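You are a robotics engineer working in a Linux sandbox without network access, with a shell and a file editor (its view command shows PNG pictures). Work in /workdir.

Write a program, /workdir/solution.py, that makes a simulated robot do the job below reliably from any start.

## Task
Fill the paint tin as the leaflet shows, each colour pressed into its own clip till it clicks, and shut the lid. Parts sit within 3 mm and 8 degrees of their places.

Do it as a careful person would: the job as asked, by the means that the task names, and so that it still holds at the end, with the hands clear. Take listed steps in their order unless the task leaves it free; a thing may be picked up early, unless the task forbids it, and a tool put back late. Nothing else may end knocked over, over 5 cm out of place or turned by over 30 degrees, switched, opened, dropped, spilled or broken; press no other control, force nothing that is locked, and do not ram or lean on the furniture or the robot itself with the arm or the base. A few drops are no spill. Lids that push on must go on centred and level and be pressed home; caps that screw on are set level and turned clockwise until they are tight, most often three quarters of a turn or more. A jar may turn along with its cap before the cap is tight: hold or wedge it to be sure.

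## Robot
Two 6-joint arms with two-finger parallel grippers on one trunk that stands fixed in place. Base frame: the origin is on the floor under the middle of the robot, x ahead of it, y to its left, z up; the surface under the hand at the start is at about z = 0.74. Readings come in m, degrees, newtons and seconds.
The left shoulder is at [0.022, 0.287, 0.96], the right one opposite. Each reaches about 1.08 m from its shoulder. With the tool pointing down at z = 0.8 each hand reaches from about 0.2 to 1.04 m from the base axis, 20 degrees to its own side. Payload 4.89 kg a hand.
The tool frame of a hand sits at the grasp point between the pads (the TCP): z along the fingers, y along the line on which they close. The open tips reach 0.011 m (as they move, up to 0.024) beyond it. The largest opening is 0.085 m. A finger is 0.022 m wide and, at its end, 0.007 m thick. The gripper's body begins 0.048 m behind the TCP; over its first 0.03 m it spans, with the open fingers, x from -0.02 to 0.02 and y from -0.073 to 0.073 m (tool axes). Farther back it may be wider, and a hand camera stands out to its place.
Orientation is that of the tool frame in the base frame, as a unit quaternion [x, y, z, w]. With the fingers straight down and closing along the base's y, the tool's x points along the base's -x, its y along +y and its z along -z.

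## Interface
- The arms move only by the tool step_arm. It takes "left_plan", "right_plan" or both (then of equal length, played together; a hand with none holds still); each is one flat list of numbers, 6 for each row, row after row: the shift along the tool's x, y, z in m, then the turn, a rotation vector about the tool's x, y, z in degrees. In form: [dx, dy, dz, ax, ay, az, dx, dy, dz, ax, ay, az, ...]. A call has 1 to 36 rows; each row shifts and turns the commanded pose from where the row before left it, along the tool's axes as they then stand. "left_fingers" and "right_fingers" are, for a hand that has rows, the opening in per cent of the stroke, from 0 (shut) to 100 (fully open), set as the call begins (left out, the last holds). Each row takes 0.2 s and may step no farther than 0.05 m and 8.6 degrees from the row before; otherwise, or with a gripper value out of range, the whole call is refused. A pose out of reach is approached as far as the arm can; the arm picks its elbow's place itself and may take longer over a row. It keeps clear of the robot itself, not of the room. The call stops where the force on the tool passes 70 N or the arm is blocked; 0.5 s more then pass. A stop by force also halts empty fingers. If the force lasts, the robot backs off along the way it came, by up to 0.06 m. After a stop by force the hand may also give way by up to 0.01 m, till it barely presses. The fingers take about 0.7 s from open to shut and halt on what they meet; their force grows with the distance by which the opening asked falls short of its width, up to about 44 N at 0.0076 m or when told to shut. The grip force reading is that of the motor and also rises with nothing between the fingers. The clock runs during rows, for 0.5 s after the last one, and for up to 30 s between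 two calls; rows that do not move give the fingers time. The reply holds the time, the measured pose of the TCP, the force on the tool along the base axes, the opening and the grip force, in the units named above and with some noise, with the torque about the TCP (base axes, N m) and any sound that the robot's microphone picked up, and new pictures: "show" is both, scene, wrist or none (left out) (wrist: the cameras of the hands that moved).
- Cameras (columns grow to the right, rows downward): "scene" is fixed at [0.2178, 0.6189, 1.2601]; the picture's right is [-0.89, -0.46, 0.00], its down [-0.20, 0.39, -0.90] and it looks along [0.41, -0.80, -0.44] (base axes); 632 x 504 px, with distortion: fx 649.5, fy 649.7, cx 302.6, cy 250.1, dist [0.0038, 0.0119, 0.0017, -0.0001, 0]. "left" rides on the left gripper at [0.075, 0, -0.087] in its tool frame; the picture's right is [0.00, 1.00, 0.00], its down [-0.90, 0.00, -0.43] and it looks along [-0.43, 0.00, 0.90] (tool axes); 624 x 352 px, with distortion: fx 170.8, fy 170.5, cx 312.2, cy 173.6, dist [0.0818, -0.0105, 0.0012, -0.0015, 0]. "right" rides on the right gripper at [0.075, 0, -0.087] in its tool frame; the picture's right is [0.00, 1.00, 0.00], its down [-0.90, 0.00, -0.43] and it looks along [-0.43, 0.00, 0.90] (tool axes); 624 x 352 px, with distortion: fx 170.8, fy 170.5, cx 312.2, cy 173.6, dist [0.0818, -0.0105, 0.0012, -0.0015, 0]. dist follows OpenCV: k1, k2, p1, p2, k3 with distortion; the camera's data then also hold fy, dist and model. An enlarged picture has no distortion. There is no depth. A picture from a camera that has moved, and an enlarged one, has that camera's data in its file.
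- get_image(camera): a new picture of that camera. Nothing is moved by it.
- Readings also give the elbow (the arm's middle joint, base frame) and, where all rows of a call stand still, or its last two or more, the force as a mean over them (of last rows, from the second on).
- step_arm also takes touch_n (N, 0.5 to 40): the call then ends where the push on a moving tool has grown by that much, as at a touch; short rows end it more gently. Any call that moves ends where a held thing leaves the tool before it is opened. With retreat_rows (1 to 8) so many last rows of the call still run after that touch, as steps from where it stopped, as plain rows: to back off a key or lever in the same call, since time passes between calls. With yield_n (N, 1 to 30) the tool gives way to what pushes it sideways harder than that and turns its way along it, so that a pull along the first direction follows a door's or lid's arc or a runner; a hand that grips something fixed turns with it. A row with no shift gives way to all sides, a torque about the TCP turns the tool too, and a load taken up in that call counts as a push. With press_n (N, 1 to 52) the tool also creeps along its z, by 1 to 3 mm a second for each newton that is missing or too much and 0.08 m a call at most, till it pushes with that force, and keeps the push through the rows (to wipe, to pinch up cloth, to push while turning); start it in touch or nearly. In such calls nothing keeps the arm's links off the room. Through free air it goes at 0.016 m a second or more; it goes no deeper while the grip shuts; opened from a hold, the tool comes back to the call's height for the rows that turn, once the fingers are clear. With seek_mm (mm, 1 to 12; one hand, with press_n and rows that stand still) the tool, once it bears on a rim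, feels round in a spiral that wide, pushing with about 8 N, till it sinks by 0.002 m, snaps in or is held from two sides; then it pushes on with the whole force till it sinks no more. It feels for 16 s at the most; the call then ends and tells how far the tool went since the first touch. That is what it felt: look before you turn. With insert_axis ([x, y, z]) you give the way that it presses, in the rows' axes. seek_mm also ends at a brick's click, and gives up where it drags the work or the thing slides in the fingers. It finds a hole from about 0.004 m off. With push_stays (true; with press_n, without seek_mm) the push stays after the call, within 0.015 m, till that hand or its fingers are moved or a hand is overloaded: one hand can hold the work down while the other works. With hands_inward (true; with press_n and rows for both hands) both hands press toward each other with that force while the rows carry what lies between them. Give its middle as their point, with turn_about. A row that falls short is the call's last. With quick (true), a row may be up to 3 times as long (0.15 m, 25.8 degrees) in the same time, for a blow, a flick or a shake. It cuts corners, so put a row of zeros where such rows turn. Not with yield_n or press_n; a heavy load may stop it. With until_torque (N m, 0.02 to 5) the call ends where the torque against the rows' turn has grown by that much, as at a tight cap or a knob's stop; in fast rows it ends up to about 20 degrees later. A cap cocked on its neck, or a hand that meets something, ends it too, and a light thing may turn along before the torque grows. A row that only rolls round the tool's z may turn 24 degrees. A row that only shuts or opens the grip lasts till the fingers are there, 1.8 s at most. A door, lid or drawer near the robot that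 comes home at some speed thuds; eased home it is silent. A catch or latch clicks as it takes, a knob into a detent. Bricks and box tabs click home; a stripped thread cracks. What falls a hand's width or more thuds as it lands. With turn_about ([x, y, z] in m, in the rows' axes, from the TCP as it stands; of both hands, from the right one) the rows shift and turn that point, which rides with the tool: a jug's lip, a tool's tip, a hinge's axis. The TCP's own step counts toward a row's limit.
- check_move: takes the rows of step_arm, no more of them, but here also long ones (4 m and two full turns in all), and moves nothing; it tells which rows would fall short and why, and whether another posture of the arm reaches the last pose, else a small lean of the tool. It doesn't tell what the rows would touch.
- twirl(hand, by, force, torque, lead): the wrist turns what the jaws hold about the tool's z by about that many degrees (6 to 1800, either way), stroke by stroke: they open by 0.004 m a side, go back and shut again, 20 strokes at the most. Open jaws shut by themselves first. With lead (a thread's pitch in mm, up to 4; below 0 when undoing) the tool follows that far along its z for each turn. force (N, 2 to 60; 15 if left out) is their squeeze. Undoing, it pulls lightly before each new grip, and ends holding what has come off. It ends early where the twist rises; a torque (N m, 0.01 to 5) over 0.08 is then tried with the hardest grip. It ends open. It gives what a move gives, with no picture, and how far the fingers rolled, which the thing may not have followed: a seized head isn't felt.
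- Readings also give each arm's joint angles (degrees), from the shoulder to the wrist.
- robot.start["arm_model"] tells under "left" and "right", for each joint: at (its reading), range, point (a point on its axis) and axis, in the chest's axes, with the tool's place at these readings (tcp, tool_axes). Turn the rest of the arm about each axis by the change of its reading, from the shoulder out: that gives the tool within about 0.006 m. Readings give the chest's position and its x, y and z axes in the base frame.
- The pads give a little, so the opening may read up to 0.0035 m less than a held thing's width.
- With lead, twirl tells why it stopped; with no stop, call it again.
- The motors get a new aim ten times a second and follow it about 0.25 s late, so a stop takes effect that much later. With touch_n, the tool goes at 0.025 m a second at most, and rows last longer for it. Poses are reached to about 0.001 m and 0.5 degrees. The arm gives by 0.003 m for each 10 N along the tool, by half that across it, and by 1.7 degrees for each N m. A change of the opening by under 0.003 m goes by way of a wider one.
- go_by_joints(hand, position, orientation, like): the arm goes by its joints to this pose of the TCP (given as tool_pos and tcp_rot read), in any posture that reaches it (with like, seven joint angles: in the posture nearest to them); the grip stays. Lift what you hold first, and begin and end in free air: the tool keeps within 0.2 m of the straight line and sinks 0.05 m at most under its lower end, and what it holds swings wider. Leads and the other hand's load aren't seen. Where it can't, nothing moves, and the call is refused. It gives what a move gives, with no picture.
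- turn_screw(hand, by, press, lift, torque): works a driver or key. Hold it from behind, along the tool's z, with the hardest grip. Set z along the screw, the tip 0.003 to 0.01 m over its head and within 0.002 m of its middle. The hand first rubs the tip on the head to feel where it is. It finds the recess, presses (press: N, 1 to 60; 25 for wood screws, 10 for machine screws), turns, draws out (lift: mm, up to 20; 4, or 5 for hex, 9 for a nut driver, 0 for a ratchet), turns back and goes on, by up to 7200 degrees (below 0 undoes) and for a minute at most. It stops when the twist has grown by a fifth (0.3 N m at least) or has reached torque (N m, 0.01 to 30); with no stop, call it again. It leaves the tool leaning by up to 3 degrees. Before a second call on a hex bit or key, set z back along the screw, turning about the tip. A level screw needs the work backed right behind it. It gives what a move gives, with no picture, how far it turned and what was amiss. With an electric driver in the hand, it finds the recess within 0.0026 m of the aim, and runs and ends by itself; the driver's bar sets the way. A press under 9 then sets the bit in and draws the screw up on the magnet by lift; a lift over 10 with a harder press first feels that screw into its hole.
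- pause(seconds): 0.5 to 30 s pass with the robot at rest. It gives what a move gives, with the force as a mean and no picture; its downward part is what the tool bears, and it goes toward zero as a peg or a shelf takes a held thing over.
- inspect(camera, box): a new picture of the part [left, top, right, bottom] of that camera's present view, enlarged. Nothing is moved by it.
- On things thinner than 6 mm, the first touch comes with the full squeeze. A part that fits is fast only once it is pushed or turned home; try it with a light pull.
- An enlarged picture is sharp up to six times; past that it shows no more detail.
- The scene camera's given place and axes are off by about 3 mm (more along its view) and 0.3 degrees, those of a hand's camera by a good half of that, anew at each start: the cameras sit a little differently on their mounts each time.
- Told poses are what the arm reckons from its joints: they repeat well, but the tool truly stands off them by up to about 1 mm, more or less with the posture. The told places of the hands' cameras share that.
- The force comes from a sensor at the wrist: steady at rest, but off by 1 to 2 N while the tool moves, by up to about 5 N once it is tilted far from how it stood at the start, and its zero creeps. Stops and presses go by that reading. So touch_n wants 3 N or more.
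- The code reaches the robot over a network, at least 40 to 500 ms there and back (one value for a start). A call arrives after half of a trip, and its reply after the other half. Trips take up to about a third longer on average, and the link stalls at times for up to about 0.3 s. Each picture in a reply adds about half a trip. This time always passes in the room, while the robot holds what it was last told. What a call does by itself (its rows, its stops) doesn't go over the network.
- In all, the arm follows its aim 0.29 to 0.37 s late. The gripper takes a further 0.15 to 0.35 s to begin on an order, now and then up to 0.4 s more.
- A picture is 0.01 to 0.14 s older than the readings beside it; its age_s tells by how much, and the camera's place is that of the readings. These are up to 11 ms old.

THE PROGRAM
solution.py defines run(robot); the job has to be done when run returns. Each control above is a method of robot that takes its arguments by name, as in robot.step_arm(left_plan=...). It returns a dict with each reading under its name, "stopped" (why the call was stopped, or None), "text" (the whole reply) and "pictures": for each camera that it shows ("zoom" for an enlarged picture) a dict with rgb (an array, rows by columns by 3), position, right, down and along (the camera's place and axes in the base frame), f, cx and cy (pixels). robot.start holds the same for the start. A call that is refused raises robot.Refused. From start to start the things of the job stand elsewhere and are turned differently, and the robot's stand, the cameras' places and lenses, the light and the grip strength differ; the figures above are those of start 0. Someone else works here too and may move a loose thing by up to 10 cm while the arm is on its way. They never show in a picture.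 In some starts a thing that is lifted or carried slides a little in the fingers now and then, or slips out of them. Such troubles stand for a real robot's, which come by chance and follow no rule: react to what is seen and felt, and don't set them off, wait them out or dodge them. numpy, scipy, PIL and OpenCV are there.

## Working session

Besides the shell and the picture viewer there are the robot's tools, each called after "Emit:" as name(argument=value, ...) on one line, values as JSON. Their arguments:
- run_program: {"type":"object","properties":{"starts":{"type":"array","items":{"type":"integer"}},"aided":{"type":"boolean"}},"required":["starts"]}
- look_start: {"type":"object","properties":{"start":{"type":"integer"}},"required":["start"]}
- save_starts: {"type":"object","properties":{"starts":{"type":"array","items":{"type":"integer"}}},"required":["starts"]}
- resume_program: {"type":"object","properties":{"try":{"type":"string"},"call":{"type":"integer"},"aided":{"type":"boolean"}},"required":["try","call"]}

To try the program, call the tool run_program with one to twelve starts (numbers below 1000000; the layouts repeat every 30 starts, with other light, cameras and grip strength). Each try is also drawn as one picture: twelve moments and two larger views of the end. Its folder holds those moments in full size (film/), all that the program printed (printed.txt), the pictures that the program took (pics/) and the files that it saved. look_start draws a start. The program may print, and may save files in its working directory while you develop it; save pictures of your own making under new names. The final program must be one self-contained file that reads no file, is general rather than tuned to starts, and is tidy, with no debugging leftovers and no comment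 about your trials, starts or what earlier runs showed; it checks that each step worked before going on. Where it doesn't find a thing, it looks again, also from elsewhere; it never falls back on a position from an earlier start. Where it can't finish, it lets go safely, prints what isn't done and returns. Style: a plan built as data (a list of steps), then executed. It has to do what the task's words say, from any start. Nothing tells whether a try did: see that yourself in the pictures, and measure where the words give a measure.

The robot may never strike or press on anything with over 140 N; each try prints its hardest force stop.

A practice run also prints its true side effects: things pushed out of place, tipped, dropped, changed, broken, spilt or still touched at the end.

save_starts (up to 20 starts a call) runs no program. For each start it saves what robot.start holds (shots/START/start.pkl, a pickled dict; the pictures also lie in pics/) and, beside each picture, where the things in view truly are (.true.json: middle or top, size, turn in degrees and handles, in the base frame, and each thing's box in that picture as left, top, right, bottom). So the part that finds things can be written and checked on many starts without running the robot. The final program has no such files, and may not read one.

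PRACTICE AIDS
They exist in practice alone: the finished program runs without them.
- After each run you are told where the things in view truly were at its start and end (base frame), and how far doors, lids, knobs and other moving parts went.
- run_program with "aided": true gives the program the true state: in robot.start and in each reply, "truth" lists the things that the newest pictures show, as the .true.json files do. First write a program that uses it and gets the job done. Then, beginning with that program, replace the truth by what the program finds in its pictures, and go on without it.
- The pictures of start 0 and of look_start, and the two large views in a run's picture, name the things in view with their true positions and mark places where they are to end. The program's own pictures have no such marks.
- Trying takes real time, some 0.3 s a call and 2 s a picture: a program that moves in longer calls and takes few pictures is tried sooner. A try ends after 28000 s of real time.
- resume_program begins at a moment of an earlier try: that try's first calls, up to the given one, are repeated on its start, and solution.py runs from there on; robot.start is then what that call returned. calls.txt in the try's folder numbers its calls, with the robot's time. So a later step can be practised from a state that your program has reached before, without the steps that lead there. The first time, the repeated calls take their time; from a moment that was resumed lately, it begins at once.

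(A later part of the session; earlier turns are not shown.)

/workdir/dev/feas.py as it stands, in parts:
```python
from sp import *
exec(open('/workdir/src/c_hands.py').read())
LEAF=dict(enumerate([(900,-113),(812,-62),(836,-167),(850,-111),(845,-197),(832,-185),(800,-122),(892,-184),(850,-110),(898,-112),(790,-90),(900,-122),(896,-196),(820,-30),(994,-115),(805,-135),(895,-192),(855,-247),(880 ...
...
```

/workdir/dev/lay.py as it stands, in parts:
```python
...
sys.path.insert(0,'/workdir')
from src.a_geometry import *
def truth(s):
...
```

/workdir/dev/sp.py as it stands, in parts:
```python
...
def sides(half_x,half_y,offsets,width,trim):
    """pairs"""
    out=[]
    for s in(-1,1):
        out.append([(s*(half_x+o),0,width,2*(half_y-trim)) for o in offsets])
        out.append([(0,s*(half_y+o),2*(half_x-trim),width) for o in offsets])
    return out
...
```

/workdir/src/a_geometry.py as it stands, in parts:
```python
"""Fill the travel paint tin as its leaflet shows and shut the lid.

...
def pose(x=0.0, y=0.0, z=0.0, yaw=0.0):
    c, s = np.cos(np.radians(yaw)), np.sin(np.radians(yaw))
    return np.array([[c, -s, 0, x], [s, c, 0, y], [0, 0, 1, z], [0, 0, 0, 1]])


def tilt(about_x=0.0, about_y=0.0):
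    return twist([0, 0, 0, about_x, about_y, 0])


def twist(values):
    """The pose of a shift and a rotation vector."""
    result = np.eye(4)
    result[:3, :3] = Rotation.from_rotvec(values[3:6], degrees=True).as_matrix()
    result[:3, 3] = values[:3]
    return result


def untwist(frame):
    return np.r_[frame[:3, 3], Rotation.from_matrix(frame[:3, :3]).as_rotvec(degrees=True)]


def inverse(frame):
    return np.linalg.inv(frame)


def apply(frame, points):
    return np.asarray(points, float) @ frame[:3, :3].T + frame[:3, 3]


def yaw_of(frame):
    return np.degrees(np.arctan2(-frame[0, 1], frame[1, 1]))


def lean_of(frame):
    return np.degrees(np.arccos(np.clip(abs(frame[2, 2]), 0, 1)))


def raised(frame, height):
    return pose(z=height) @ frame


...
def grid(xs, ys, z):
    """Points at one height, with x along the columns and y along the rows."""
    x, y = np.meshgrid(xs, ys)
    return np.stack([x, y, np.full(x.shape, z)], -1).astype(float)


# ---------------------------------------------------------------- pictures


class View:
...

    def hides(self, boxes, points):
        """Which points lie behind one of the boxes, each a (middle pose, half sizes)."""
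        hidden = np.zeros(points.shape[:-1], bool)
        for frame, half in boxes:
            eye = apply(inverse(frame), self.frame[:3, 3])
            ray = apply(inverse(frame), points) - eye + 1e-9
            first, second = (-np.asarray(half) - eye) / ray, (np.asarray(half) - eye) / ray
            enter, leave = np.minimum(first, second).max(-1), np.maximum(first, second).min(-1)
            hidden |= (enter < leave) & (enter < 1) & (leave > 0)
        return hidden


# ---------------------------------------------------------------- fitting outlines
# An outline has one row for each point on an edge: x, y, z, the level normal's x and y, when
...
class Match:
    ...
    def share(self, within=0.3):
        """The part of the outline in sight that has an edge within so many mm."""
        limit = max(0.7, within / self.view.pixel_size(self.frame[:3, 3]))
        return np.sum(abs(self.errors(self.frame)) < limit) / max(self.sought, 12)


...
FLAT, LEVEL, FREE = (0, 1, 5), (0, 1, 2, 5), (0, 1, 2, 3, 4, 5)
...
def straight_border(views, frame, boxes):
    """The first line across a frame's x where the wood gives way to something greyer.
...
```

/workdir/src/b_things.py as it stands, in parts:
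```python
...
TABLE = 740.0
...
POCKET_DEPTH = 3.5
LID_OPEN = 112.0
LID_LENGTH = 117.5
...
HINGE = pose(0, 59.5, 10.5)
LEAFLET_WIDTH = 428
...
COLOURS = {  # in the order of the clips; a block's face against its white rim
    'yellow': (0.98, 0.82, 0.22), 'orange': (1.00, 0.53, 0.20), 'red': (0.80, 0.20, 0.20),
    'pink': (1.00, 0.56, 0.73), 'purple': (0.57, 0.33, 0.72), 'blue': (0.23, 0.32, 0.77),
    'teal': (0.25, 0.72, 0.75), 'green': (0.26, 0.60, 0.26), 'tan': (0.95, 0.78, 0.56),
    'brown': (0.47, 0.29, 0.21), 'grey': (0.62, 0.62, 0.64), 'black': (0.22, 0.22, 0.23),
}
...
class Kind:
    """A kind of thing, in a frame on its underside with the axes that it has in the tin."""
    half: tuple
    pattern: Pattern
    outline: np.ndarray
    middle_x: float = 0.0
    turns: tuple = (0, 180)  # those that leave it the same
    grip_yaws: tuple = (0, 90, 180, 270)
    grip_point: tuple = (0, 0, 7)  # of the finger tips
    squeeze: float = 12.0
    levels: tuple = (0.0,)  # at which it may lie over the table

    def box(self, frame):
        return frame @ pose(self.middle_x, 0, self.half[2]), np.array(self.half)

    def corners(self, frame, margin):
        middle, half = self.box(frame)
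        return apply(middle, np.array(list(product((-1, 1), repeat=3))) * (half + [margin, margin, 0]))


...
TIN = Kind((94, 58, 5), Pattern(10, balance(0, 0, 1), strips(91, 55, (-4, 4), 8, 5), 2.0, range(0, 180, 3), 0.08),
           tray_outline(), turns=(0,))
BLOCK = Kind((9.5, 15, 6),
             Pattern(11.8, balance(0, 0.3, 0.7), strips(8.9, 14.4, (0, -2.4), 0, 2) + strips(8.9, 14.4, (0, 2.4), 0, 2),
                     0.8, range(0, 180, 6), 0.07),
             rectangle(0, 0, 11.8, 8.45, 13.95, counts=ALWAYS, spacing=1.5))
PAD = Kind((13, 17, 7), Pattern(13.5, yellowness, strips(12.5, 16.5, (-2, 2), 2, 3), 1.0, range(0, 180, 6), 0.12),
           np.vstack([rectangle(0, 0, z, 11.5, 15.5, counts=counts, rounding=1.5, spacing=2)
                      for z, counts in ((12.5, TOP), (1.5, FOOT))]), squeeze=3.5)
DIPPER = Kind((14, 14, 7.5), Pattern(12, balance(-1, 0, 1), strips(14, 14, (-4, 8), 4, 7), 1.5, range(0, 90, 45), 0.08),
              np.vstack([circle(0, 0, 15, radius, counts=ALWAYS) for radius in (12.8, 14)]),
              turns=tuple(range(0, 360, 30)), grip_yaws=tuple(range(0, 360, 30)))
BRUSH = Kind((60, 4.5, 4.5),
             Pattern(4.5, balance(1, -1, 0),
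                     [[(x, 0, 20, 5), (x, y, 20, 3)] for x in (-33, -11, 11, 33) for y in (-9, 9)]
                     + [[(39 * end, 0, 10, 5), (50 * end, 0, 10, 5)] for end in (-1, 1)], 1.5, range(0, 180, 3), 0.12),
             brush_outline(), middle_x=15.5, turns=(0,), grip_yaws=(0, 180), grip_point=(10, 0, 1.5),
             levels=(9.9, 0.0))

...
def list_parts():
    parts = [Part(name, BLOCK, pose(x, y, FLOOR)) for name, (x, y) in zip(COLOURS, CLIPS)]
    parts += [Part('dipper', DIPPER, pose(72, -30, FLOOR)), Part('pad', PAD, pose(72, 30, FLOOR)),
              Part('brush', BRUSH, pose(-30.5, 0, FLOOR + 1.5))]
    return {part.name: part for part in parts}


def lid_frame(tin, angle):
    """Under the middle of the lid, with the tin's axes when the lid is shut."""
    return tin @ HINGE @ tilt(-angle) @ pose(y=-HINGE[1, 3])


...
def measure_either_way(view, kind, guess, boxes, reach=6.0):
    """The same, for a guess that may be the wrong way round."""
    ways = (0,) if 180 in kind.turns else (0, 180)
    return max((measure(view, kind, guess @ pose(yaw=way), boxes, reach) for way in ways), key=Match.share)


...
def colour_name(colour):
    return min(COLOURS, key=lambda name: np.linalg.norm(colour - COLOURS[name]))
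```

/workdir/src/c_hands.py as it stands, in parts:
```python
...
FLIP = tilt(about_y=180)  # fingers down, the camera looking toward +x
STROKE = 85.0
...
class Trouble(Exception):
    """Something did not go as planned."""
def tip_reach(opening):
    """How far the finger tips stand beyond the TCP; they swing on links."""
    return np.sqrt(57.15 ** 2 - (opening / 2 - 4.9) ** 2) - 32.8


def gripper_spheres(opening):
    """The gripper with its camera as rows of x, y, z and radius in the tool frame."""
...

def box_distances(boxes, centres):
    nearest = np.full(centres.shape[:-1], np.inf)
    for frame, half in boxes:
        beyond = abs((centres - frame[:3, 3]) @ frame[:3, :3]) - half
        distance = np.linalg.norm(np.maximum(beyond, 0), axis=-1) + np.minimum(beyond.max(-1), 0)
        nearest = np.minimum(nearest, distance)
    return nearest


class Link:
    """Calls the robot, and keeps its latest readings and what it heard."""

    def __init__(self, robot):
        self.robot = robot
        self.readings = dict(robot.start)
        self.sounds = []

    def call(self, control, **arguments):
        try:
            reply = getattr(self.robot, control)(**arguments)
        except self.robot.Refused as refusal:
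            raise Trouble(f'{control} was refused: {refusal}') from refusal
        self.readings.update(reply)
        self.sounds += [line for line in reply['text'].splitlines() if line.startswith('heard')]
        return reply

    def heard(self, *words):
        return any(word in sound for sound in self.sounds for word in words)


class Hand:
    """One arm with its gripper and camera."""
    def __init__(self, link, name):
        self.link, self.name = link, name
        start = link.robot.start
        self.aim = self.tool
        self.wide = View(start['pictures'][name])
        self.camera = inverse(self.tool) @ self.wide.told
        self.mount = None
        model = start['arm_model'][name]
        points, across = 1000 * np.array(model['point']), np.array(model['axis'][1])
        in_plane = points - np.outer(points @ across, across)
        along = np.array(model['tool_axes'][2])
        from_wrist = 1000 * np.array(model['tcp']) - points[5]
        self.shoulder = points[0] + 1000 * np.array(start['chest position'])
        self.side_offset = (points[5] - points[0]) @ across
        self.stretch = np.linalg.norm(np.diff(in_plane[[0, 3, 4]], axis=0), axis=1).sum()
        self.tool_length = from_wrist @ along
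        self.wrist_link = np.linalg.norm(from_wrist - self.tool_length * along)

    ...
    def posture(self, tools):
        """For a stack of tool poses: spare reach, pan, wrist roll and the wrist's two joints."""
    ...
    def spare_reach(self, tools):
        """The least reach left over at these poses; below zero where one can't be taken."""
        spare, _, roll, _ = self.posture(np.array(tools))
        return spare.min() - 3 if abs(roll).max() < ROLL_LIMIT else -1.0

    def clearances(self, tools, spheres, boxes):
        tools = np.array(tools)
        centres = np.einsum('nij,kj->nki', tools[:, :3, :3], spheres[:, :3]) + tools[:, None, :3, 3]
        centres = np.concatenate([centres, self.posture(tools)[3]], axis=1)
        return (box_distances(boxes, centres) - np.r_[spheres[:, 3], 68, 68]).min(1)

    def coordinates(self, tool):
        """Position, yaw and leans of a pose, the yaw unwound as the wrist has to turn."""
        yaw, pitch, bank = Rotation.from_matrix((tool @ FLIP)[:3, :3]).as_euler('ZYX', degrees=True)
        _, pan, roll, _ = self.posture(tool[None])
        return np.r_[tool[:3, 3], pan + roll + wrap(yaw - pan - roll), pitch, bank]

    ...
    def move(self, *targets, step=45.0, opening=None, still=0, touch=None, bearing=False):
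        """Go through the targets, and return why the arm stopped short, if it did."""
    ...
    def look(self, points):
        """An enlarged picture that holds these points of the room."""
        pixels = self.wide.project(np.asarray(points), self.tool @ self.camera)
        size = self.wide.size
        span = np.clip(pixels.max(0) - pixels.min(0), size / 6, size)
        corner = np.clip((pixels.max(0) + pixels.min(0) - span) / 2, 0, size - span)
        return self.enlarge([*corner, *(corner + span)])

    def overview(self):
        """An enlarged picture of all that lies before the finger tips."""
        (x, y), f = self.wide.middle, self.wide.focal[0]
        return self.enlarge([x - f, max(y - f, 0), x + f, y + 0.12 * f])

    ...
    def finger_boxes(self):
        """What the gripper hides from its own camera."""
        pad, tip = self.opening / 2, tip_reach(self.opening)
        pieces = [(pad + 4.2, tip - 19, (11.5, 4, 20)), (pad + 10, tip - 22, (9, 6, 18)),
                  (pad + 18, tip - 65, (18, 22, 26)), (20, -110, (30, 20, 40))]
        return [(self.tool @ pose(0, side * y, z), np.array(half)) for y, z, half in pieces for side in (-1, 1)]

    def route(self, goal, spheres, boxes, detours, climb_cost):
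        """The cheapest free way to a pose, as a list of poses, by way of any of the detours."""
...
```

View /workdir/v/a.png

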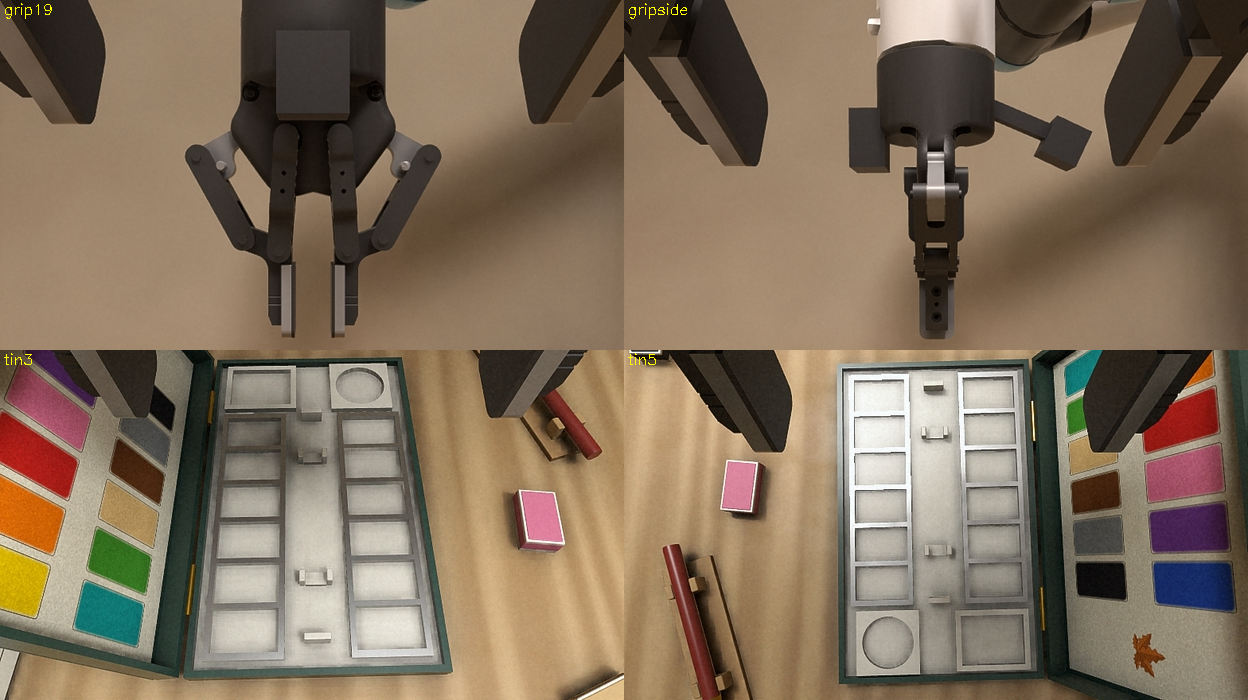

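```bash
cd /workdir && python - <<'EOF'
s=open('src/a_geometry.py').read()
a=s.index("    def hides(self"); b=s.index("# ---------------------------------------------------------------- fitting outlines")
s=s[:a]+'''    def hides(self, boxes, points):
        return hidden_from(self.frame[:3, 3], boxes, points)


'''+s[b:]
s=s.replace('''# ---------------------------------------------------------------- pictures
''','''# ---------------------------------------------------------------- boxes: (middle pose, half sizes)


def box_distances(boxes, points):
    nearest = np.full(points.shape[:-1], np.inf)
    for frame, half in boxes:
        beyond = abs((points - frame[:3, 3]) @ frame[:3, :3]) - half
        distance = np.linalg.norm(np.maximum(beyond, 0), axis=-1) + np.minimum(beyond.max(-1), 0)
        nearest = np.minimum(nearest, distance)
    return nearest


def hidden_from(eye, boxes, points):
    hidden = np.zeros(points.shape[:-1], bool)
    for frame, half in boxes:
        start = (eye - frame[:3, 3]) @ frame[:3, :3]
        ray = (points - eye) @ frame[:3, :3] + 1e-9
        first, second = (-start - half) / ray, (half - start) / ray
        enter, leave = np.minimum(first, second).max(-1), np.maximum(first, second).min(-1)
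        hidden |= (enter < leave) & (enter < 1) & (leave > 0)
    return hidden


# ---------------------------------------------------------------- pictures
''')
open('src/a_geometry.py','w').write(s)
s=open('src/c_hands.py').read()
a=s.index("def box_distances"); b=s.index("class Link")
s=s[:a]+s[b:]
s=s.replace("self.mount = None","self.mount = np.eye(4)\n        self.calibrated = False")
open('src/c_hands.py','w').write(s)
s=open('src/b_things.py').read()
s=s.replace("grip_point=(10, 0, 1.5)","grip_point=(10, 0, 2.5)")
open('src/b_things.py','w').write(s)
EOF
cat > src/d_bench.py <<'EOF'


# ---------------------------------------------------------------- what is known, and what follows from it

HOVER = pose(z=-45)  # from a grasp back to where the hand looks at the part
CARRY_HEIGHT = 32.0
GRIP_MARGIN = 10.0


@dataclass
class Grasp:
    part: Part
    hand: Hand
    hold: np.ndarray  # the tool in the part's frame
    width: float
    seat: np.ndarray = None  # where this hold can put the part, in the tin's frame
    cost: float = 0.0


def holds(kind, leans):
    """The ways to hold a kind of part: the tool's pose on it, the width between the fingers, the lean."""
    x, y, z = kind.grip_point
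    for lean, yaw in product(leans, kind.grip_yaws):
        width = 2 * kind.half[0 if yaw % 180 else 1]
        tips = pose(x, y, max(z, 1.5 + 11 * abs(np.sin(np.radians(lean)))), yaw) @ tilt(about_y=lean)
        yield tips @ FLIP @ pose(z=-tip_reach(width)), width, abs(lean)


def staging(seat):
    """Where a part waits over the tray, far enough forward for the hand to clear the lid."""
    return pose(0, min(10 - seat[1, 3], 0), CARRY_HEIGHT - seat[2, 3]) @ seat


class Bench:
    """Where everything on the table is, as far as it has been seen."""

    def __init__(self, hands):
        self.hands = hands
        self.parts = list_parts()
        self.tin = None
        self.lid_angle = LID_OPEN
        self.room = []
        self.brush_rest = []
        self.known_table = []

    def lid_boxes(self):
        lid = lid_frame(self.tin, self.lid_angle)
        return [(lid @ pose(z=6.5), np.array([94, 58, 6.5])), (lid @ pose(0, -59.5, 3), np.array([18, 3, 5]))]

    def fixed_boxes(self):
        return self.room + ([] if self.tin is None else self.lid_boxes() + [TIN.box(self.tin)])

    def place_of(self, part):
        return self.tin @ part.seat if part.seated and self.tin is not None else part.frame

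    def part_boxes(self, without=None):
        places = [(part, self.place_of(part)) for part in self.parts.values() if part is not without]
        rest = [] if without is self.parts['brush'] else self.brush_rest
        return rest + [part.kind.box(frame) for part, frame in places if frame is not None]

    def boxes(self, without=None):
        return self.fixed_boxes() + self.part_boxes(without)

    def seat_for(self, grasp):
        """The better way round to seat a part so held, fingers fore and aft of it, and what that costs."""
        options = [(None, 60.0)]
        for turn in grasp.part.kind.turns:
            seat = grasp.part.seat @ pose(yaw=turn)
            tool = seat @ grasp.hold
            tools = [self.tin @ tool, self.tin @ staging(seat) @ grasp.hold]
            if (abs(tool[1, 1]) > 0.95 and grasp.hand.spare_reach(tools) > 0
                    and grasp.hand.clearances(tools, gripper_spheres(grasp.width), self.room).min() > 8):
                camera_outside = abs(tool[0, 3] + 75 * tool[0, 0]) > 100
                options.append((seat, 20.0 * camera_outside + abs(grasp.hand.posture(np.array(tools))[2][0]) / 30))
        return min(options, key=lambda option: option[1])

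    def grasps(self, part, frame, leans):
        """The grasps of a part lying at that frame that are in reach, in the clear and in sight."""
        boxes, found = self.boxes(without=part), []
        boxes = [box for box in boxes if box_distances([box], frame[:3, 3]) < (300 if max(box[1]) > 90 else 130)]
        for (hold, width, lean), hand in product(holds(part.kind, leans), self.hands):
            tools = [frame @ hold @ pose(z=back) for back in np.linspace(0, HOVER[2, 3], 6)]
            if hand.spare_reach(tools) < 2:
                continue
            room = hand.clearances(tools, gripper_spheres(width + GRIP_MARGIN), boxes).min()
            hidden = hidden_from((tools[-1] @ hand.camera)[:3, 3], boxes, apply(frame, part.kind.outline[:, :3]))
            if room > 2.5 and hidden.mean() < 0.3:
                grasp = Grasp(part, hand, hold, width)
                grasp.seat, seat_cost = self.seat_for(grasp) if lean <= part.kind.seat_lean else (None, 60.0)
                grasp.cost = seat_cost + 3 * lean + 4 * max(10 - room, 0) + 100 * hidden.mean()
                found.append(grasp)
        return found

    def resting_place(self, grasp, near):
        """A free place on the table for a held part, from which it can be taken to its seat."""
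        kind, hand, boxes = grasp.part.kind, grasp.hand, self.boxes() + self.brush_rest
        hull = cv2.convexHull(np.float32(self.known_table))
        spots = grid(np.arange(300, 950, 25), np.arange(-550, 300, 25), TABLE).reshape(-1, 3)
        spots = [spot for spot in spots if cv2.pointPolygonTest(hull, tuple(spot[:2]), True) > 10]
        spots.sort(key=lambda spot: np.linalg.norm(spot - near[:3, 3]) + 0.7 * np.linalg.norm(spot - self.tin[:3, 3]))
        spheres = gripper_spheres(grasp.width + GRIP_MARGIN)
        spine = [[kind.middle_x + share * kind.half[0], 0, 5] for share in np.linspace(-1, 1, 5)]
        for spot, turn in product(spots, (0, 45, -45, 90, -90)):
            frame = pose(*spot, yaw_of(near) + turn)
            tools = [frame @ grasp.hold, frame @ grasp.hold @ HOVER]
            if (box_distances(boxes, apply(frame, spine)).min() > 42 and hand.spare_reach(tools) > 10
                    and hand.clearances(tools, spheres, self.fixed_boxes()).min() > 25
                    and any(onward.seat is not None and onward.hand.spare_reach([frame @ onward.hold]) > 25
                            and onward.cost < 30 for onward in self.grasps(grasp.part, frame, (0,)))):
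                return frame
        raise Trouble(f'there is no free place to set the {grasp.part.name} down')

    def viewpoints(self, cells):
        """Free poses for an overview: the hand, its pose, and which of the cells it sees from there."""
        boxes, found = self.fixed_boxes(), []
        tools = [pose(x, y, TABLE + z, yaw) @ FLIP for x, y, z, yaw in product(
            range(400, 950, 75), range(-450, 301, 75), (260, 335), (0, 90, 180, 270))]
        for hand in self.hands:
            for tool, room in zip(tools, hand.clearances(tools, gripper_spheres(STROKE), boxes)):
                if room > 25 and hand.spare_reach([tool]) > 5:
                    camera = tool @ hand.camera
                    x, y, depth = apply(inverse(camera), cells).T
                    seen = (abs(x) < 0.75 * depth) & (y > -0.85 * depth) & (y < 0.04 * depth)
                    seen[seen] = ~hidden_from(camera[:3, 3], [(box, half + 5) for box, half in boxes], cells[seen])
                    found.append((hand, tool, seen))
        return found

    def lid_way(self, angle, hands):
        """A hand, and the poses by which its front finger leads the lid's edge to that angle."""
        angles = np.linspace(self.lid_angle - 5, angle, int(abs(self.lid_angle - angle) / 2) + 2)
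        for steepest, hand, x, yaw in product((30, 40, 20, 10), hands, (-45, 45), (0, 180)):
            tools = []
            for now in angles:
                edge = apply(HINGE @ tilt(-now), [x, -LID_LENGTH, 0])
                tips = pose(*edge) @ tilt(np.clip(90 - now, 0, steepest))
                tips = tips @ pose(0, LID_GAP / 2, -np.clip(now / 2, 2, 22), yaw)
                tools.append(self.tin @ tips @ FLIP @ pose(z=-tip_reach(LID_GAP)))
            whole = [tools[0] @ HOVER, *tools, tools[-1] @ HOVER]
            if hand.spare_reach(whole) > 0 and hand.clearances(whole, gripper_spheres(LID_GAP), self.room).min() > 6:
                return hand, whole
        raise Trouble('no hand can lead the lid')
EOF
sed -i 's/^GRIP_MARGIN = 10.0/GRIP_MARGIN = 10.0\nLID_GAP = 34.0  # the opening with which the fingers straddle the lid/' src/d_bench.py
sed -i 's/^    squeeze: float = 12.0/    squeeze: float = 12.0\n    seat_lean: float = 10.0  # how far the hand may lean when it seats the part/; s/levels=(9.9, 0.0))/seat_lean=20.0, levels=(9.9, 0.0))/' src/b_things.py
cat > src/e_job.py <<'EOF'


# ---------------------------------------------------------------- the job

GOOD_SHARE = 0.7
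ATTEMPTS = 8
NUDGES = [(0, 0), (0, 0), (0.9, 0), (-0.9, 0), (0, 0.9), (0, -0.9), (1.8, 0), (-1.8, 0)]


class Job:
    def __init__(self, robot):
        self.link = Link(robot)
        self.hands = [Hand(self.link, name) for name in ('right', 'left')]
        self.hand = self.hands[1]
        self.bench = Bench(self.hands)
        self.held = None

    # ------------------------------------------------------------ getting about

    def travel(self, goal, opening=None):
        """Take the working hand to a pose; with a part in it, keep low where there is a way."""
        hand, tin = self.hand, self.bench.tin
        spheres = gripper_spheres(hand.opening)
        if self.held:
            corners = self.held.part.kind.corners(inverse(self.held.hold), 0)
            spheres = np.vstack([spheres, np.c_[corners, np.zeros(8)]])
        detours = [end @ pose(z=-back) for end in (hand.aim, goal) for back in (50, 110)]
        detours += [raised(end, TABLE + z - end[2, 3]) for end in (hand.aim, goal) for z in (190, 335)]
        if tin is not None and self.held:
            ring = apply(tin, [[x, y, 0] for x in (-180, 0, 180) for y in (-10, 200)])
            detours += [pose(x - end[0, 3], y - end[1, 3]) @ end for x, y, _ in ring for end in (hand.aim, goal)]
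        way = hand.route(goal, spheres, self.bench.boxes(), detours, climb_cost=4 if self.held else 0)
        self.go(*way, step=36 if self.held else 45, still=1)
        if opening is not None and abs(opening - hand.opening) > 3.2:
            self.go(opening=opening)

    def go(self, *targets, **manner):
        stopped = self.hand.move(*targets, **manner)
        if stopped:
            raise Trouble(f'the {self.hand.name} hand was stopped: {stopped}')

    def park(self):
        self.travel(pose(380, self.hand.shoulder[1], TABLE + 440) @ FLIP)

    def use(self, hand):
        if hand is not self.hand:
            self.park()
            self.hand = hand
        if not hand.calibrated and self.bench.room:
            self.calibrate()

    # ------------------------------------------------------------ looking

    def blinds(self, without=None):
        """What may stand between the working hand's camera and a part or the tray."""
        boxes = self.bench.room + self.bench.lid_boxes() + self.bench.part_boxes(without) + self.hand.finger_boxes()
        if self.held and self.held.part is not without:
            boxes.append(self.held.part.kind.box(self.hand.tool @ inverse(self.held.hold)))
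        return boxes

    def find_tin(self):
        """Find the tin, the leaflet that stands behind it and the wall beside the table."""
        self.use(self.hands[0])
        views = []
        for x, y, lean in ((700, 30, -15), (700, -390, -15), (700, -180, 0), (820, -180, 0), (560, -180, 0),
                           (760, -390, 0), (760, 30, 0)):
            self.travel(pose(x, y, TABLE + 350) @ tilt(about_y=lean) @ FLIP, STROKE)
            views.append(self.hand.overview())
            if self.bench.tin is None:
                self.spot_tin(views[-1])
            if self.bench.tin is not None and len(views) > 1 and self.map_room(views):
                return
        raise Trouble('the tin or the leaflet was not found')

    def spot_tin(self, view):
        for guess in spot(view, TIN.pattern, TABLE, [])[:3]:
            match = measure_either_way(self.hand.look(TIN.corners(guess, 15)), TIN, guess, [], reach=12)
            if match.share() > 0.6:
                self.bench.tin = match.frame
                return

    def map_room(self, views):
        x, y, _ = self.bench.tin[:3, 3]
        blinds = [(frame, half + 8) for frame, half in self.bench.fixed_boxes()]
        foot = straight_border(views, pose(x + 60, y, TABLE), blinds)
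        if foot is None:
            return False
        distance, ys, votes = foot
        fits = np.convolve(votes, np.ones(LEAFLET_WIDTH // 4), 'same')
        middles = ys[fits >= fits.max() - 1]
        board = pose(x + 60 + distance, y + middles.mean(), TABLE) @ tilt(about_y=30) @ pose(20, 0, 153)
        self.bench.room = [(board, np.array([20, (LEAFLET_WIDTH + np.ptp(middles)) / 2, 153]))]
        outward = pose(x, y - 200, TABLE, -90)
        wall = straight_border(views, outward, blinds + self.bench.room)
        if wall is not None:
            self.bench.room.append((outward @ pose(wall[0] + 100), np.array([100, 1000, 1000])))
        return True

    def calibrate(self):
        """Learn how the working hand's camera sits on its mount, by seeing the tray from several sides."""
        hand, bench = self.hand, self.bench
        hand.calibrated = True
        tools = [bench.tin @ pose(yaw=60 * k) @ pose(30, 40 * (-1) ** k, 175 + 35 * (k % 2)) @ FLIP for k in range(6)]
        tools = [tool for tool in tools if hand.spare_reach([tool]) > 5
                 and hand.clearances([tool], gripper_spheres(STROKE), bench.fixed_boxes())[0] > 15]
        if len(tools) < 3:
            return
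        matches = []
        for tool in sorted(tools, key=lambda tool: hand.coordinates(tool)[3]):
            self.travel(tool, STROKE)
            match = measure(hand.look(TIN.corners(bench.tin, 8)), TIN, bench.tin, self.blinds(), 8, 2, LEVEL)
            matches += [match] if match.share() > GOOD_SHARE else []

        def errors(values):
            tin, mount = bench.tin @ pose(*values[:2], 0, values[2]), twist(values[3:])
            return np.concatenate([match.errors(tin, match.view.told @ mount) for match in matches]
                                  + [values[3:] * np.repeat([0.3, 3], 3)])

        solved = least_squares(errors, np.zeros(9), loss='soft_l1', f_scale=0.3).x
        bench.tin, hand.mount = bench.tin @ pose(*solved[:2], 0, solved[2]), twist(solved[3:])

    def missing(self):
        held = self.held and self.held.part
        return [part for part in self.bench.parts.values() if self.bench.place_of(part) is None and part is not held]

    def find_parts(self):
        self.use(self.hands[0])
        self.search(self.missing(), self.bench.tin[:3, 3] - [70, 0, 0], 400)
        self.bench.known_table = [frame[:2, 3] for frame, _ in self.bench.part_boxes()]

    def search(self, wanted, centre, radius):
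        """Look over the table about a centre, each time from where most is left to see."""
        cells = grid(np.arange(310, 960, 16), np.arange(-600, 330, 16), TABLE + 12).reshape(-1, 3)
        cells = cells[(box_distances(self.bench.fixed_boxes(), cells) > 14)
                      & ~hidden_from(np.array([0, centre[1], TABLE + 50]), self.bench.room, cells)]
        weights = np.exp(-(np.linalg.norm((cells - centre)[:, :2], axis=1) / radius) ** 4) + 0.002
        options = self.bench.viewpoints(cells)
        for _ in range(16):
            if not set(wanted) & set(self.missing()):
                return
            gains = [weights[seen].sum() * (1 if hand is self.hand else 0.3) * (1.7 if tool[2, 3] < TABLE + 300 else 1)
                     for hand, tool, seen in options]
            hand, tool, seen = options.pop(int(np.argmax(gains)))
            weights[seen] *= 0.02
            self.use(hand)
            self.travel(tool, STROKE)
            self.take_in(hand.overview())
        lost = [part.name for part in self.missing() if part in wanted]
        if lost:
            raise Trouble('not found: ' + ', '.join(lost))

    def take_in(self, view):
        """Look closer at whatever in an overview may be a missing part."""
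        bench = self.bench
        for kind in (BLOCK, BRUSH, PAD, DIPPER):
            if not any(part.kind is kind for part in self.missing()):
                continue
            tray = (bench.tin, np.array([96, 60, 16]))
            for guess in spot(view, kind.pattern, TABLE + kind.levels[0], bench.fixed_boxes() + [tray])[:16]:
                known = bench.part_boxes(without=bench.parts['brush'] if kind is BRUSH else None)
                if box_distances(known, guess[:3, 3]) > 8 and any(part.kind is kind for part in self.missing()):
                    self.identify(kind, guess)

    def identify(self, kind, guess):
        view, blinds = self.hand.look(kind.corners(guess, 35 if kind is BRUSH else 10)), self.bench.fixed_boxes()
        match = measure_either_way(view, kind, guess, blinds)
        if match.share() < GOOD_SHARE:
            return
        if kind is BLOCK:
            part = self.bench.parts[colour_name(face_colour(view, match.frame, blinds))]
        else:
            part = next(part for part in self.bench.parts.values() if part.kind is kind)
        if not part.seated:
            part.frame = match.frame
        if kind is BRUSH and not self.bench.brush_rest:
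            self.bench.brush_rest = [(match.frame @ pose(kind.middle_x, 0, -2.4), np.array([50, 15, 7.5]))]

    def check_tin(self, seat):
        """Measure the tray anew about a seat."""
        bench = self.bench
        ends = np.clip([seat[0, 3] - 90, seat[0, 3] + 90], -98, 98)
        view = self.hand.look(apply(bench.tin, [[x, y, 10] for x in ends for y in (-62, 62)]))
        for reach, turn in ((1.5, 0.5), (8, 3)):
            match = measure(view, TIN, bench.tin, self.blinds(), reach, turn, LEVEL)
            if match.share() > GOOD_SHARE:
                bench.tin = match.frame
                return
        raise Trouble('the tin is not where it was')

    def check_hold(self):
        """Measure how the held part sits between the fingers."""
        grasp, hand = self.held, self.hand
        kind, guess = grasp.part.kind, hand.tool @ inverse(grasp.hold)
        match = measure(hand.look(kind.corners(guess, 8)), kind, guess, hand.finger_boxes(), 5, 4)
        if match.share() < GOOD_SHARE:
            raise Trouble(f'the {grasp.part.name} does not sit in the fingers as it was taken')
        grasp.hold = inverse(match.frame) @ hand.tool

    # ------------------------------------------------------------ handling parts

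    def choose_grasp(self, part):
        grasps = self.bench.grasps(part, part.frame, (0,))
        if not any(grasp.cost < 30 for grasp in grasps):
            grasps += self.bench.grasps(part, part.frame, (-10, 10, -20, 20, -30, 30, -40, 40))

        def effort(grasp):
            roll = grasp.hand.posture((part.frame @ grasp.hold)[None])[2][0]
            return grasp.cost + abs(roll) / 30 + 12 * (grasp.hand is not self.hand) + 14 * (grasp.hand.name == 'left')

        return min(grasps, key=effort, default=None)

    def pick(self, grasp):
        part, hand, kind = grasp.part, grasp.hand, grasp.part.kind
        self.use(hand)
        self.travel(part.frame @ grasp.hold @ HOVER, grasp.width + GRIP_MARGIN)
        guess, part.frame = part.frame, None
        view, blinds = hand.look(kind.corners(guess, 12)), self.blinds(without=part)
        match = measure(view, kind, guess, blinds, 7)
        if match.share() < GOOD_SHARE:
            raise Trouble(f'the {part.name} is not where it was')
        tool = match.frame @ grasp.hold
        self.go(tool @ pose(z=-20), step=12)
        if not hand.move(tool, step=4, touch=6, still=1):
            hand.move(opening=max(grasp.width - kind.squeeze, 0))
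        if not -5.5 < hand.opening - grasp.width < 2.5:
            self.let_go(grasp.width + GRIP_MARGIN)
            raise Trouble(f'the fingers did not close on the {part.name}')
        self.held = grasp
        grasp.hold = inverse(match.frame) @ hand.tool
        self.go(hand.aim @ pose(z=-CARRY_HEIGHT), step=12)

    def let_go(self, opening, back=45):
        self.held = None
        self.hand.move(opening=opening, bearing=True)
        self.go(self.hand.aim @ pose(z=-back), step=12)

    def set_down(self):
        """Put the held part on a free place of the table, to take it anew from there."""
        grasp, hand = self.held, self.hand
        frame = self.bench.resting_place(grasp, hand.tool @ inverse(grasp.hold))
        self.travel(raised(frame, CARRY_HEIGHT) @ grasp.hold)
        self.go(raised(frame, 12) @ grasp.hold, step=10)
        hand.move(raised(frame, -6) @ grasp.hold, step=1.5, touch=4)
        self.let_go(grasp.width + GRIP_MARGIN)
        grasp.part.frame = frame

    def insert(self):
        grasp, hand, bench = self.held, self.hand, self.bench
        part, seat = grasp.part, grasp.seat
        before = pose(0, -4 if seat[1, 3] > 10 else 0, 16) @ seat
        self.travel(bench.tin @ staging(seat) @ grasp.hold)
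        for x, y in NUDGES:
            self.check_hold()
            self.check_tin(seat)
            self.go(bench.tin @ before @ grasp.hold, step=12)
            home = self.press_home(bench.tin @ pose(x, y) @ seat)
            if home:
                self.let_go(grasp.width + 3.5, back=9)
                part.seated = True
            self.go(bench.tin @ before @ grasp.hold, bench.tin @ staging(seat) @ grasp.hold, step=12, still=1)
            if home:
                return
        raise Trouble(f'the {part.name} does not go in')

    def press_home(self, frame):
        """Lower the held part into a seat; true once it is down, and for a block, has clicked."""
        grasp, hand = self.held, self.hand
        self.link.sounds.clear()
        self.go(raised(frame, 13) @ grasp.hold, step=4)
        hand.move(raised(frame, POCKET_DEPTH + 2) @ grasp.hold, step=2, touch=4, still=1)
        hand.move(raised(frame, -2.5) @ grasp.hold, step=0.7, touch=4, bearing=True)
        height = (inverse(frame) @ hand.tool @ inverse(grasp.hold))[2, 3]
        if grasp.part.kind is not BLOCK:
            return height < POCKET_DEPTH / 2
        if height < POCKET_DEPTH - 1 and not self.link.heard('snap', 'click'):
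            hand.move(raised(frame, -8) @ grasp.hold, step=0.7, touch=12, bearing=True)
        return self.link.heard('snap', 'click')

    def fit(self, name):
        """Bring one part into its seat."""
        part, bench = self.bench.parts[name], self.bench
        last_place = bench.tin if part.frame is None else part.frame
        for _ in range(ATTEMPTS):
            if part.frame is None:
                self.search([part], last_place[:3, 3], 130)
            last_place = part.frame
            grasp = self.choose_grasp(part)
            if grasp is None and bench.lid_angle > 90:
                self.swing_lid(64)
                continue
            if grasp is None:
                raise Trouble(f'no hand can get at the {name}')
            self.pick(grasp)
            if grasp.seat is None or bench.lid_angle < 90:
                self.set_down()
            else:
                self.insert()
                return
            if bench.lid_angle < 90:
                self.swing_lid(LID_OPEN)
        raise Trouble(f'the {name} could not be seated')

    # ------------------------------------------------------------ the lid

    def swing_lid(self, angle):
        hand, tools = self.bench.lid_way(angle, sorted(self.hands, key=lambda hand: hand is not self.hand))
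        self.use(hand)
        self.travel(tools[0], LID_GAP)
        self.go(tools[1], step=5, touch=6)
        hand.move(*tools[2:-1], touch=8)
        self.go(hand.aim @ HOVER, step=6)
        self.bench.lid_angle = angle + 10 if 55 < angle < self.bench.lid_angle else angle

    def shut_lid(self):
        self.swing_lid(3)
        self.bench.lid_angle = 0

    def withdraw(self):
        self.park()


PLAN = [
    ('find the tin', Job.find_tin, ()),
    ('find the parts', Job.find_parts, ()),
    *((f'press the {colour} block into its clip', Job.fit, (colour,)) for colour in COLOURS),
    *((f'put the {name} in its place', Job.fit, (name,)) for name in ('dipper', 'pad', 'brush')),
    ('shut the lid', Job.shut_lid, ()),
]


def run(robot):
    job = Job(robot)
    for index, (_, action, arguments) in enumerate(PLAN):
        try:
            action(job, *arguments)
        except Trouble as trouble:
            print(f'Stopped: {trouble}. Not done: ' + '; '.join(step[0] for step in PLAN[index:]) + '.')
            break
    job.withdraw()
EOF
cat > dev/log.py <<'EOF'


# ---- development logging (not part of the final program)
import time as _time, functools as _ft, pickle as _pk, traceback as _tb
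np.set_printoptions(precision=2,suppress=True,linewidth=200)
_S={'n':0,'t':0,'pic':0}
_F=[None]
def _log(*a):
    if _F[0] is None: _F[0]=open('log.txt','w')
    print('%4d %6.1f'%(_S['n'],_S['t']),*a,file=_F[0],flush=True)
def _p(f): return None if f is None else np.r_[f[:3,3],yaw_of(f),lean_of(f)]
_call=Link.call
def _c(self,control,**kw):
    r=_call(self,control,**kw); _S['n']+=1; _S['t']=r.get('time',_S['t'])
    h=[l for l in r['text'].splitlines() if l.startswith('heard')]
    if r.get('stopped') or h:
        n='right' if 'right_plan' in kw else 'left'
        _log('   ',control,'stopped:',str(r.get('stopped'))[:70],h,np.array(r.get(n+'_tool_pos'))*1000,r.get(n+'_force'),r.get(n+'_opening'))
    return r
Link.call=_c
_enl=Hand.enlarge
def _e(self,box):
    v=_enl(self,box); v.n=_S['n']; pic=dict(self.link.readings['pictures']['zoom'])
    pic['rgb']=cv2.imencode('.png',pic['rgb'])[1]
    _pk.dump(dict(pic=pic,mount=self.mount,tool=self.tool,opening=self.opening),open('p%04d.pkl'%v.n,'wb')); return v
Hand.enlarge=_e
_KN=lambda k:{id(BLOCK):'block',id(PAD):'pad',id(DIPPER):'dipper',id(BRUSH):'brush',id(TIN):'tin'}.get(id(k),'?')
_meas=measure
def measure(view,kind,guess,boxes,*a,**k):
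    m=_meas(view,kind,guess,boxes,*a,**k)
    import sys; who=[f.name for f in _tb.extract_stack()[:-1] if hasattr(Job,f.name)][-1]
    with open('meas.pkl','ab') as f: _pk.dump(dict(n=view.n,kind=_KN(kind),guess=guess,boxes=boxes,a=a,k=k,frame=m.frame,share=m.share(),who=who),f)
    _log('    measure',who,_KN(kind),'share %.2f/%d'%(m.share(),m.sought),_p(m.frame),'d',untwist(inverse(guess)@m.frame))
    return m
_fc=face_colour
def face_colour(view,frame,*a):
    c=_fc(view,frame,*a); _log('    colour',c,colour_name(c),frame[:2,3]); return c
def _wrap(name):
    f=getattr(Job,name)
    @_ft.wraps(f)
    def g(self,*a,**k):
        d=[(x.part.name,x.hand.name,x.width,'lean %.0f'%lean_of(x.hold),x.seat is not None,round(x.cost)) if isinstance(x,Grasp) else x.name if isinstance(x,Part) else x for x in a if isinstance(x,(str,int,float,Grasp,Part))]
        _log(name,*d,'cpu %.0f'%_time.process_time())
        try: r=f(self,*a,**k)
        except Trouble as e:
            if not getattr(e,'seen',0): _log('TROUBLE',name,e); print('%d T %s: %s'%(_S['n'],name,str(e)[:90])); e.seen=1
            raise
        if name=='calibrate': _log('  mount',untwist(self.hand.mount),_p(self.bench.tin))
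        if name=='map_room': _log('  room',[(f[:3,3],h) for f,h in self.bench.room])
        if name=='pick': _log('  opening',self.hand.opening)
        if name=='press_home' and self.held: _log('  home',r,untwist(inverse(a[0])@self.hand.tool@inverse(self.held.hold)))
        return r
    setattr(Job,name,g)
for _n in 'find_tin map_room calibrate search pick set_down insert press_home fit swing_lid shut_lid park check_seated check_all check_lid'.split():
    if hasattr(Job,_n): _wrap(_n)
PLAN=[(a,getattr(Job,b.__name__),c) for a,b,c in PLAN]
EOF
cat > build.sh <<'EOF'
#!/bin/bash
cd /workdir
cat src/[a-z]_*.py > final.py
if [ "$1" = final ]; then cp final.py solution.py; else cat final.py dev/log.py "$@" > solution.py; fi
python -c "import solution"
EOF
chmod +x build.sh && ./build.sh && sed -i 's/from src.a_geometry import \*/from final import */' dev/lay.py
```

```text
(no output)
```

Emit:
run_program(starts=[0])

```text
start 0: the program ran to its end; ended at 169 s after 69 calls; force stops 0; side effects: paint yellow is still touched; picture: runs/011_start0/film.png
truly, at the start (base frame, m): paint tin middle [0.765, -0.085, 0.747], turned -89.0 degrees; travel brush middle [0.631, -0.16, 0.754], turned -72.0 degrees; dabbing pad middle [0.767, 0.213, 0.747], turned -9.0 degrees; water dipper middle [0.559, -0.358, 0.747], turned -146.0 degrees; watercolour block middle [0.633, -0.264, 0.746], turned -106.0 degrees; watercolour block middle [0.798, 0.096, 0.746], turned 51.0 degrees; watercolour block middle [0.507, -0.242, 0.746], turned -148.0 degrees; watercolour block middle [0.649, -0.067, 0.746], turned -5.0 degrees; watercolour block middle [0.751, -0.237, 0.746], turned -95.0 degrees; watercolour block middle [0.787, -0.292, 0.746],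 turned -30.0 degrees; watercolour block middle [0.531, 0.099, 0.746], turned -133.0 degrees; watercolour block middle [0.806, -0.382, 0.746], turned 149.0 degrees; watercolour block middle [0.638, 0.021, 0.746], turned -68.0 degrees; watercolour block middle [0.735, -0.307, 0.746], turned -38.0 degrees; watercolour block middle [0.653, 0.14, 0.746], turned 122.0 degrees; watercolour block middle [0.589, 0.029, 0.746], turned 179.0 degrees
truly, at the end (base frame, m): paint tin middle [0.765, -0.085, 0.747], turned -89.0 degrees; travel brush middle [0.631, -0.16, 0.754], turned -72.0 degrees; dabbing pad middle [0.767, 0.213, 0.747], turned -9.0 degrees; water dipper middle [0.559, -0.358, 0.747], turned -146.0 degrees; watercolour block middle [0.376, -0.42, 1.157], turned 180.0 degrees; watercolour block middle [0.798, 0.096, 0.746], turned 51.0 degrees; watercolour block middle [0.507, -0.242, 0.746], turned -148.0 degrees; watercolour block middle [0.649, -0.067, 0.746], turned -5.0 degrees; watercolour block middle [0.751, -0.237, 0.746], turned -95.0 degrees; watercolour block middle [0.787, -0.292, 0.746], turned -30.0 degrees; watercolour block middle [0.531, 0.099, 0.746], turned -133.0 degrees; watercolour block middle [0.806, -0.382, 0.746], turned 149.0 degrees; watercolour block middle [0.638, 0.021, 0.746], turned -68.0 degrees; watercolour block middle [0.735, -0.307, 0.746], turned -38.0 degrees; watercolour block middle [0.653, 0.14, 0.746], turned 122.0 degrees; watercolour block middle [0.589, 0.029, 0.746], turned 179.0 degrees
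67 T insert: the tin is not where it was
Stopped: the tin is not where it was. Not done: press the yellow block into its clip; press the orange block into its clip; press the red block into its clip; press the pink block into its clip; press the purple block into its clip; press the blue block into its clip; press the teal block into its clip; press the green block into its clip; press the tan block into its clip; press the brown block into its clip; press the grey block into its clip; press the black block into its clip; put the dipper in its place; put the pad in its place; put the brush in its place; shut the lid.
```

```bash
cd /workdir && cut -c1-150 runs/011_start0/log.txt | tr -s ' '
```

```text
 0 0.0 find_tin cpu 1
 0 0.0 park cpu 1
 4 8.1 measure spot_tin tin share 0.55/332 [767.29 -94.47 740. 91.41 0. ] d [-8.09 -0.69 0. 0. 0. 4.41]
 4 8.1 measure spot_tin tin share 0.91/331 [767.08 -85.71 740. -88.6 0. ] d [-0.64 0.02 0. 0. 0. 4.4 ]
 6 15.2 map_room cpu 3
 6 15.2 room [(array([ 994.9 , -111.71, 862.5 ]), array([ 20., 216., 153.])), (array([ 767.08, -695.71, 740. ]), array([ 100, 1000, 1000]))]
 6 15.2 calibrate cpu 3
 8 21.0 measure calibrate tin share 0.98/338 [763.73 -86.92 739.24 -88.61 0. ] d [ 1.12 -3.38 -0.76 0. 0. -0.02]
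 10 25.3 measure calibrate tin share 0.93/371 [765.51 -86.7 739.36 -88.63 0. ] d [ 0.95 -1.6 -0.64 0. 0. -0.03]
 12 29.5 measure calibrate tin share 0.95/333 [766.56 -85.58 739.21 -88.62 0. ] d [-0.15 -0.52 -0.79 0. 0. -0.02]
 14 33.7 measure calibrate tin share 0.74/337 [768.95 -86.32 738.76 -88.54 0. ] d [ 0.65 1.85 -1.24 0. 0. 0.06]
 16 38.0 measure calibrate tin share 0.79/351 [767.3 -86.53 739.79 -88.53 0. ] d [ 0.82 0.2 -0.21 0. 0. 0.06]
 16 38.0 mount [ 2.08 5.07 -0.24 0.9 -0.39 0.55] [766.35 -86.24 740. -89.27 0. ]
 16 38.0 search 400 cpu 4
 19 46.0 measure identify block share 1.00/62 [ 506.04 -242.55 740. 31.46 0. ] d [0.42 0.36 0. 0. 0. 1.46]
 19 46.0 colour [0.77 0.25 0.24] red [ 506.04 -242.55]
 20 46.0 measure identify block share 1.00/62 [ 733.33 -307.5 740. 141.46 0. ] d [-0.05 -0.42 0. 0. 0. -2.54]
 20 46.0 colour [0.41 0.27 0.2 ] brown [ 733.33 -307.5 ]
 21 46.0 measure identify block share 0.81/62 [ 632.5 -264.82 740. 73.64 0. ] d [ 0.42 -0.75 0. 0. 0. 1.64]
 21 46.0 colour [0.89 0.77 0.22] yellow [ 632.5 -264.82]
 22 46.0 measure identify block share 1.00/62 [591.09 29.03 740. -1.67 0. ] d [ 0.33 0.59 0. 0. 0. -1.67]
 22 46.0 colour [0.36 0.35 0.36] brown [591.09 29.03]
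 23 46.0 measure identify block share 1.00/62 [533.02 100.03 740. 46.34 0. ] d [ 0.24 0.07 0. 0. 0. -1.66]
 23 46.0 colour [0.35 0.66 0.65] teal [533.02 100.03]
 24 46.0 measure identify block share 1.00/62 [656.27 139.02 740. 121.67 0. ] d [ 0.49 -0.51 0. 0. 0. 1.67]
 24 46.0 colour [0.61 0.62 0.63] grey [656.27 139.02]
 25 46.0 measure identify block share 1.00/62 [650.05 -67.91 740. 174.58 0. ] d [ 0.02 -0.01 0. 0. 0. 0.58]
 25 46.0 colour [0.94 0.57 0.69] pink [650.05 -67.91]
 26 46.0 measure identify block share 0.19/62 [639.95 20.79 740. 111.87 0. ] d [-0.52 -0.53 0. 0. 0. 3.87]
 27 46.0 measure identify brush share 0.58/74 [ 626.67 -144.42 749.9 107.5 0. ] d [ 2.74 -2.08 0. 0. 0. -0.5 ]
 27 46.0 measure identify brush share 0.81/74 [ 626.91 -145.18 749.9 -72.65 0. ] d [-1.94 2.08 0. 0. 0. -0.65]
 28 46.0 measure identify dipper share 0.41/64 [639.21 16.55 740. 45. 0. ] d [-7.51 0.51 0. 0. 0. 0. ]
 31 59.0 measure identify block share 1.00/62 [ 735.6 -306.68 740. 141.23 0. ] d [ 0.69 -0.03 0. 0. 0. -2.77]
 31 59.0 colour [0.47 0.35 0.3 ] brown [ 735.6 -306.68]
 32 59.0 measure identify block share 1.00/62 [ 751.51 -237.07 740. 84.07 0. ] d [0.36 0.02 0. 0. 0. 0.07]
 32 59.0 colour [0.47 0.33 0.58] purple [ 751.51 -237.07]
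 33 59.0 measure identify block share 1.00/62 [ 805.99 -383.24 740. 148.68 0. ] d [ 0.07 -0.45 0. 0. 0. -1.32]
 33 59.0 colour [0.31 0.55 0.27] green [ 805.99 -383.24]
 34 59.0 measure identify block share 1.00/62 [ 787.9 -292.48 740. 149.79 0. ] d [ 0.31 -0.42 0. 0. 0. -0.21]
 34 59.0 colour [0.27 0.35 0.7 ] blue [ 787.9 -292.48]
 35 59.0 measure identify dipper share 0.97/64 [ 558.55 -356.73 740. 45. 0. ] d [0.94 2.12 0. 0. 0. 0. ]
 38 72.0 measure identify block share 1.00/62 [796.71 93.77 740. 50.54 0. ] d [ 0.47 -0.68 0. 0. 0. 2.54]
 38 72.0 colour [0.97 0.53 0.23] orange [796.71 93.77]
 39 72.0 measure identify pad share 0.68/56 [766.78 210.69 740. 171.2 0. ] d [-0.61 -0.48 0. 0. 0. 3.2 ]
 47 102.1 measure identify block share 1.00/62 [587.49 30.57 740. -1.84 0. ] d [-0.49 0.08 0. 0. 0. -1.84]
 47 102.1 colour [0.31 0.3 0.32] black [587.49 30.57]
 48 102.1 measure identify block share 1.00/62 [636.28 22.7 740. 111.92 0. ] d [ 0.12 0.35 0. 0. 0. -2.08]
 48 102.1 colour [0.86 0.73 0.56] tan [636.28 22.7 ]
 49 102.1 measure identify pad share 0.59/56 [768.05 217.76 740. 170.41 0. ] d [ 0.48 -5.11 0. 0. 0. 2.41]
 57 134.4 measure identify pad share 0.89/56 [765.72 210.01 740. 170.05 0. ] d [-0.96 -0.33 0. 0. 0. 2.05]
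 57 134.4 fit yellow cpu 20
 57 134.4 pick ('yellow', 'right', 30, 'lean 0', True, 2) cpu 20
 60 145.2 measure pick block share 1.00/62 [ 634.35 -260.59 740. 73.37 0. ] d [ 4.58 -0.58 0. 0. 0. -0.27]
 64 153.4 opening 30.0
 64 153.4 insert cpu 20
 66 157.3 measure check_hold block share 1.00/62 [775.51 -11.98 771.9 89.81 0.21] d [ 0.02 -0.51 -0. 0. 0. -0.88]
 67 157.3 measure check_tin tin share 0.69/148 [766.79 -84.53 740.09 -89.38 0. ] d [-1.7 0.46 0.09 0. 0. -0.11]
 67 157.3 measure check_tin tin share 0.69/148 [766.8 -84.5 740.08 -89.36 0. ] d [-1.73 0.47 0.08 0. 0. -0.09]
 67 157.3 TROUBLE insert the tin is not where it was
 67 157.3 park cpu 20
```

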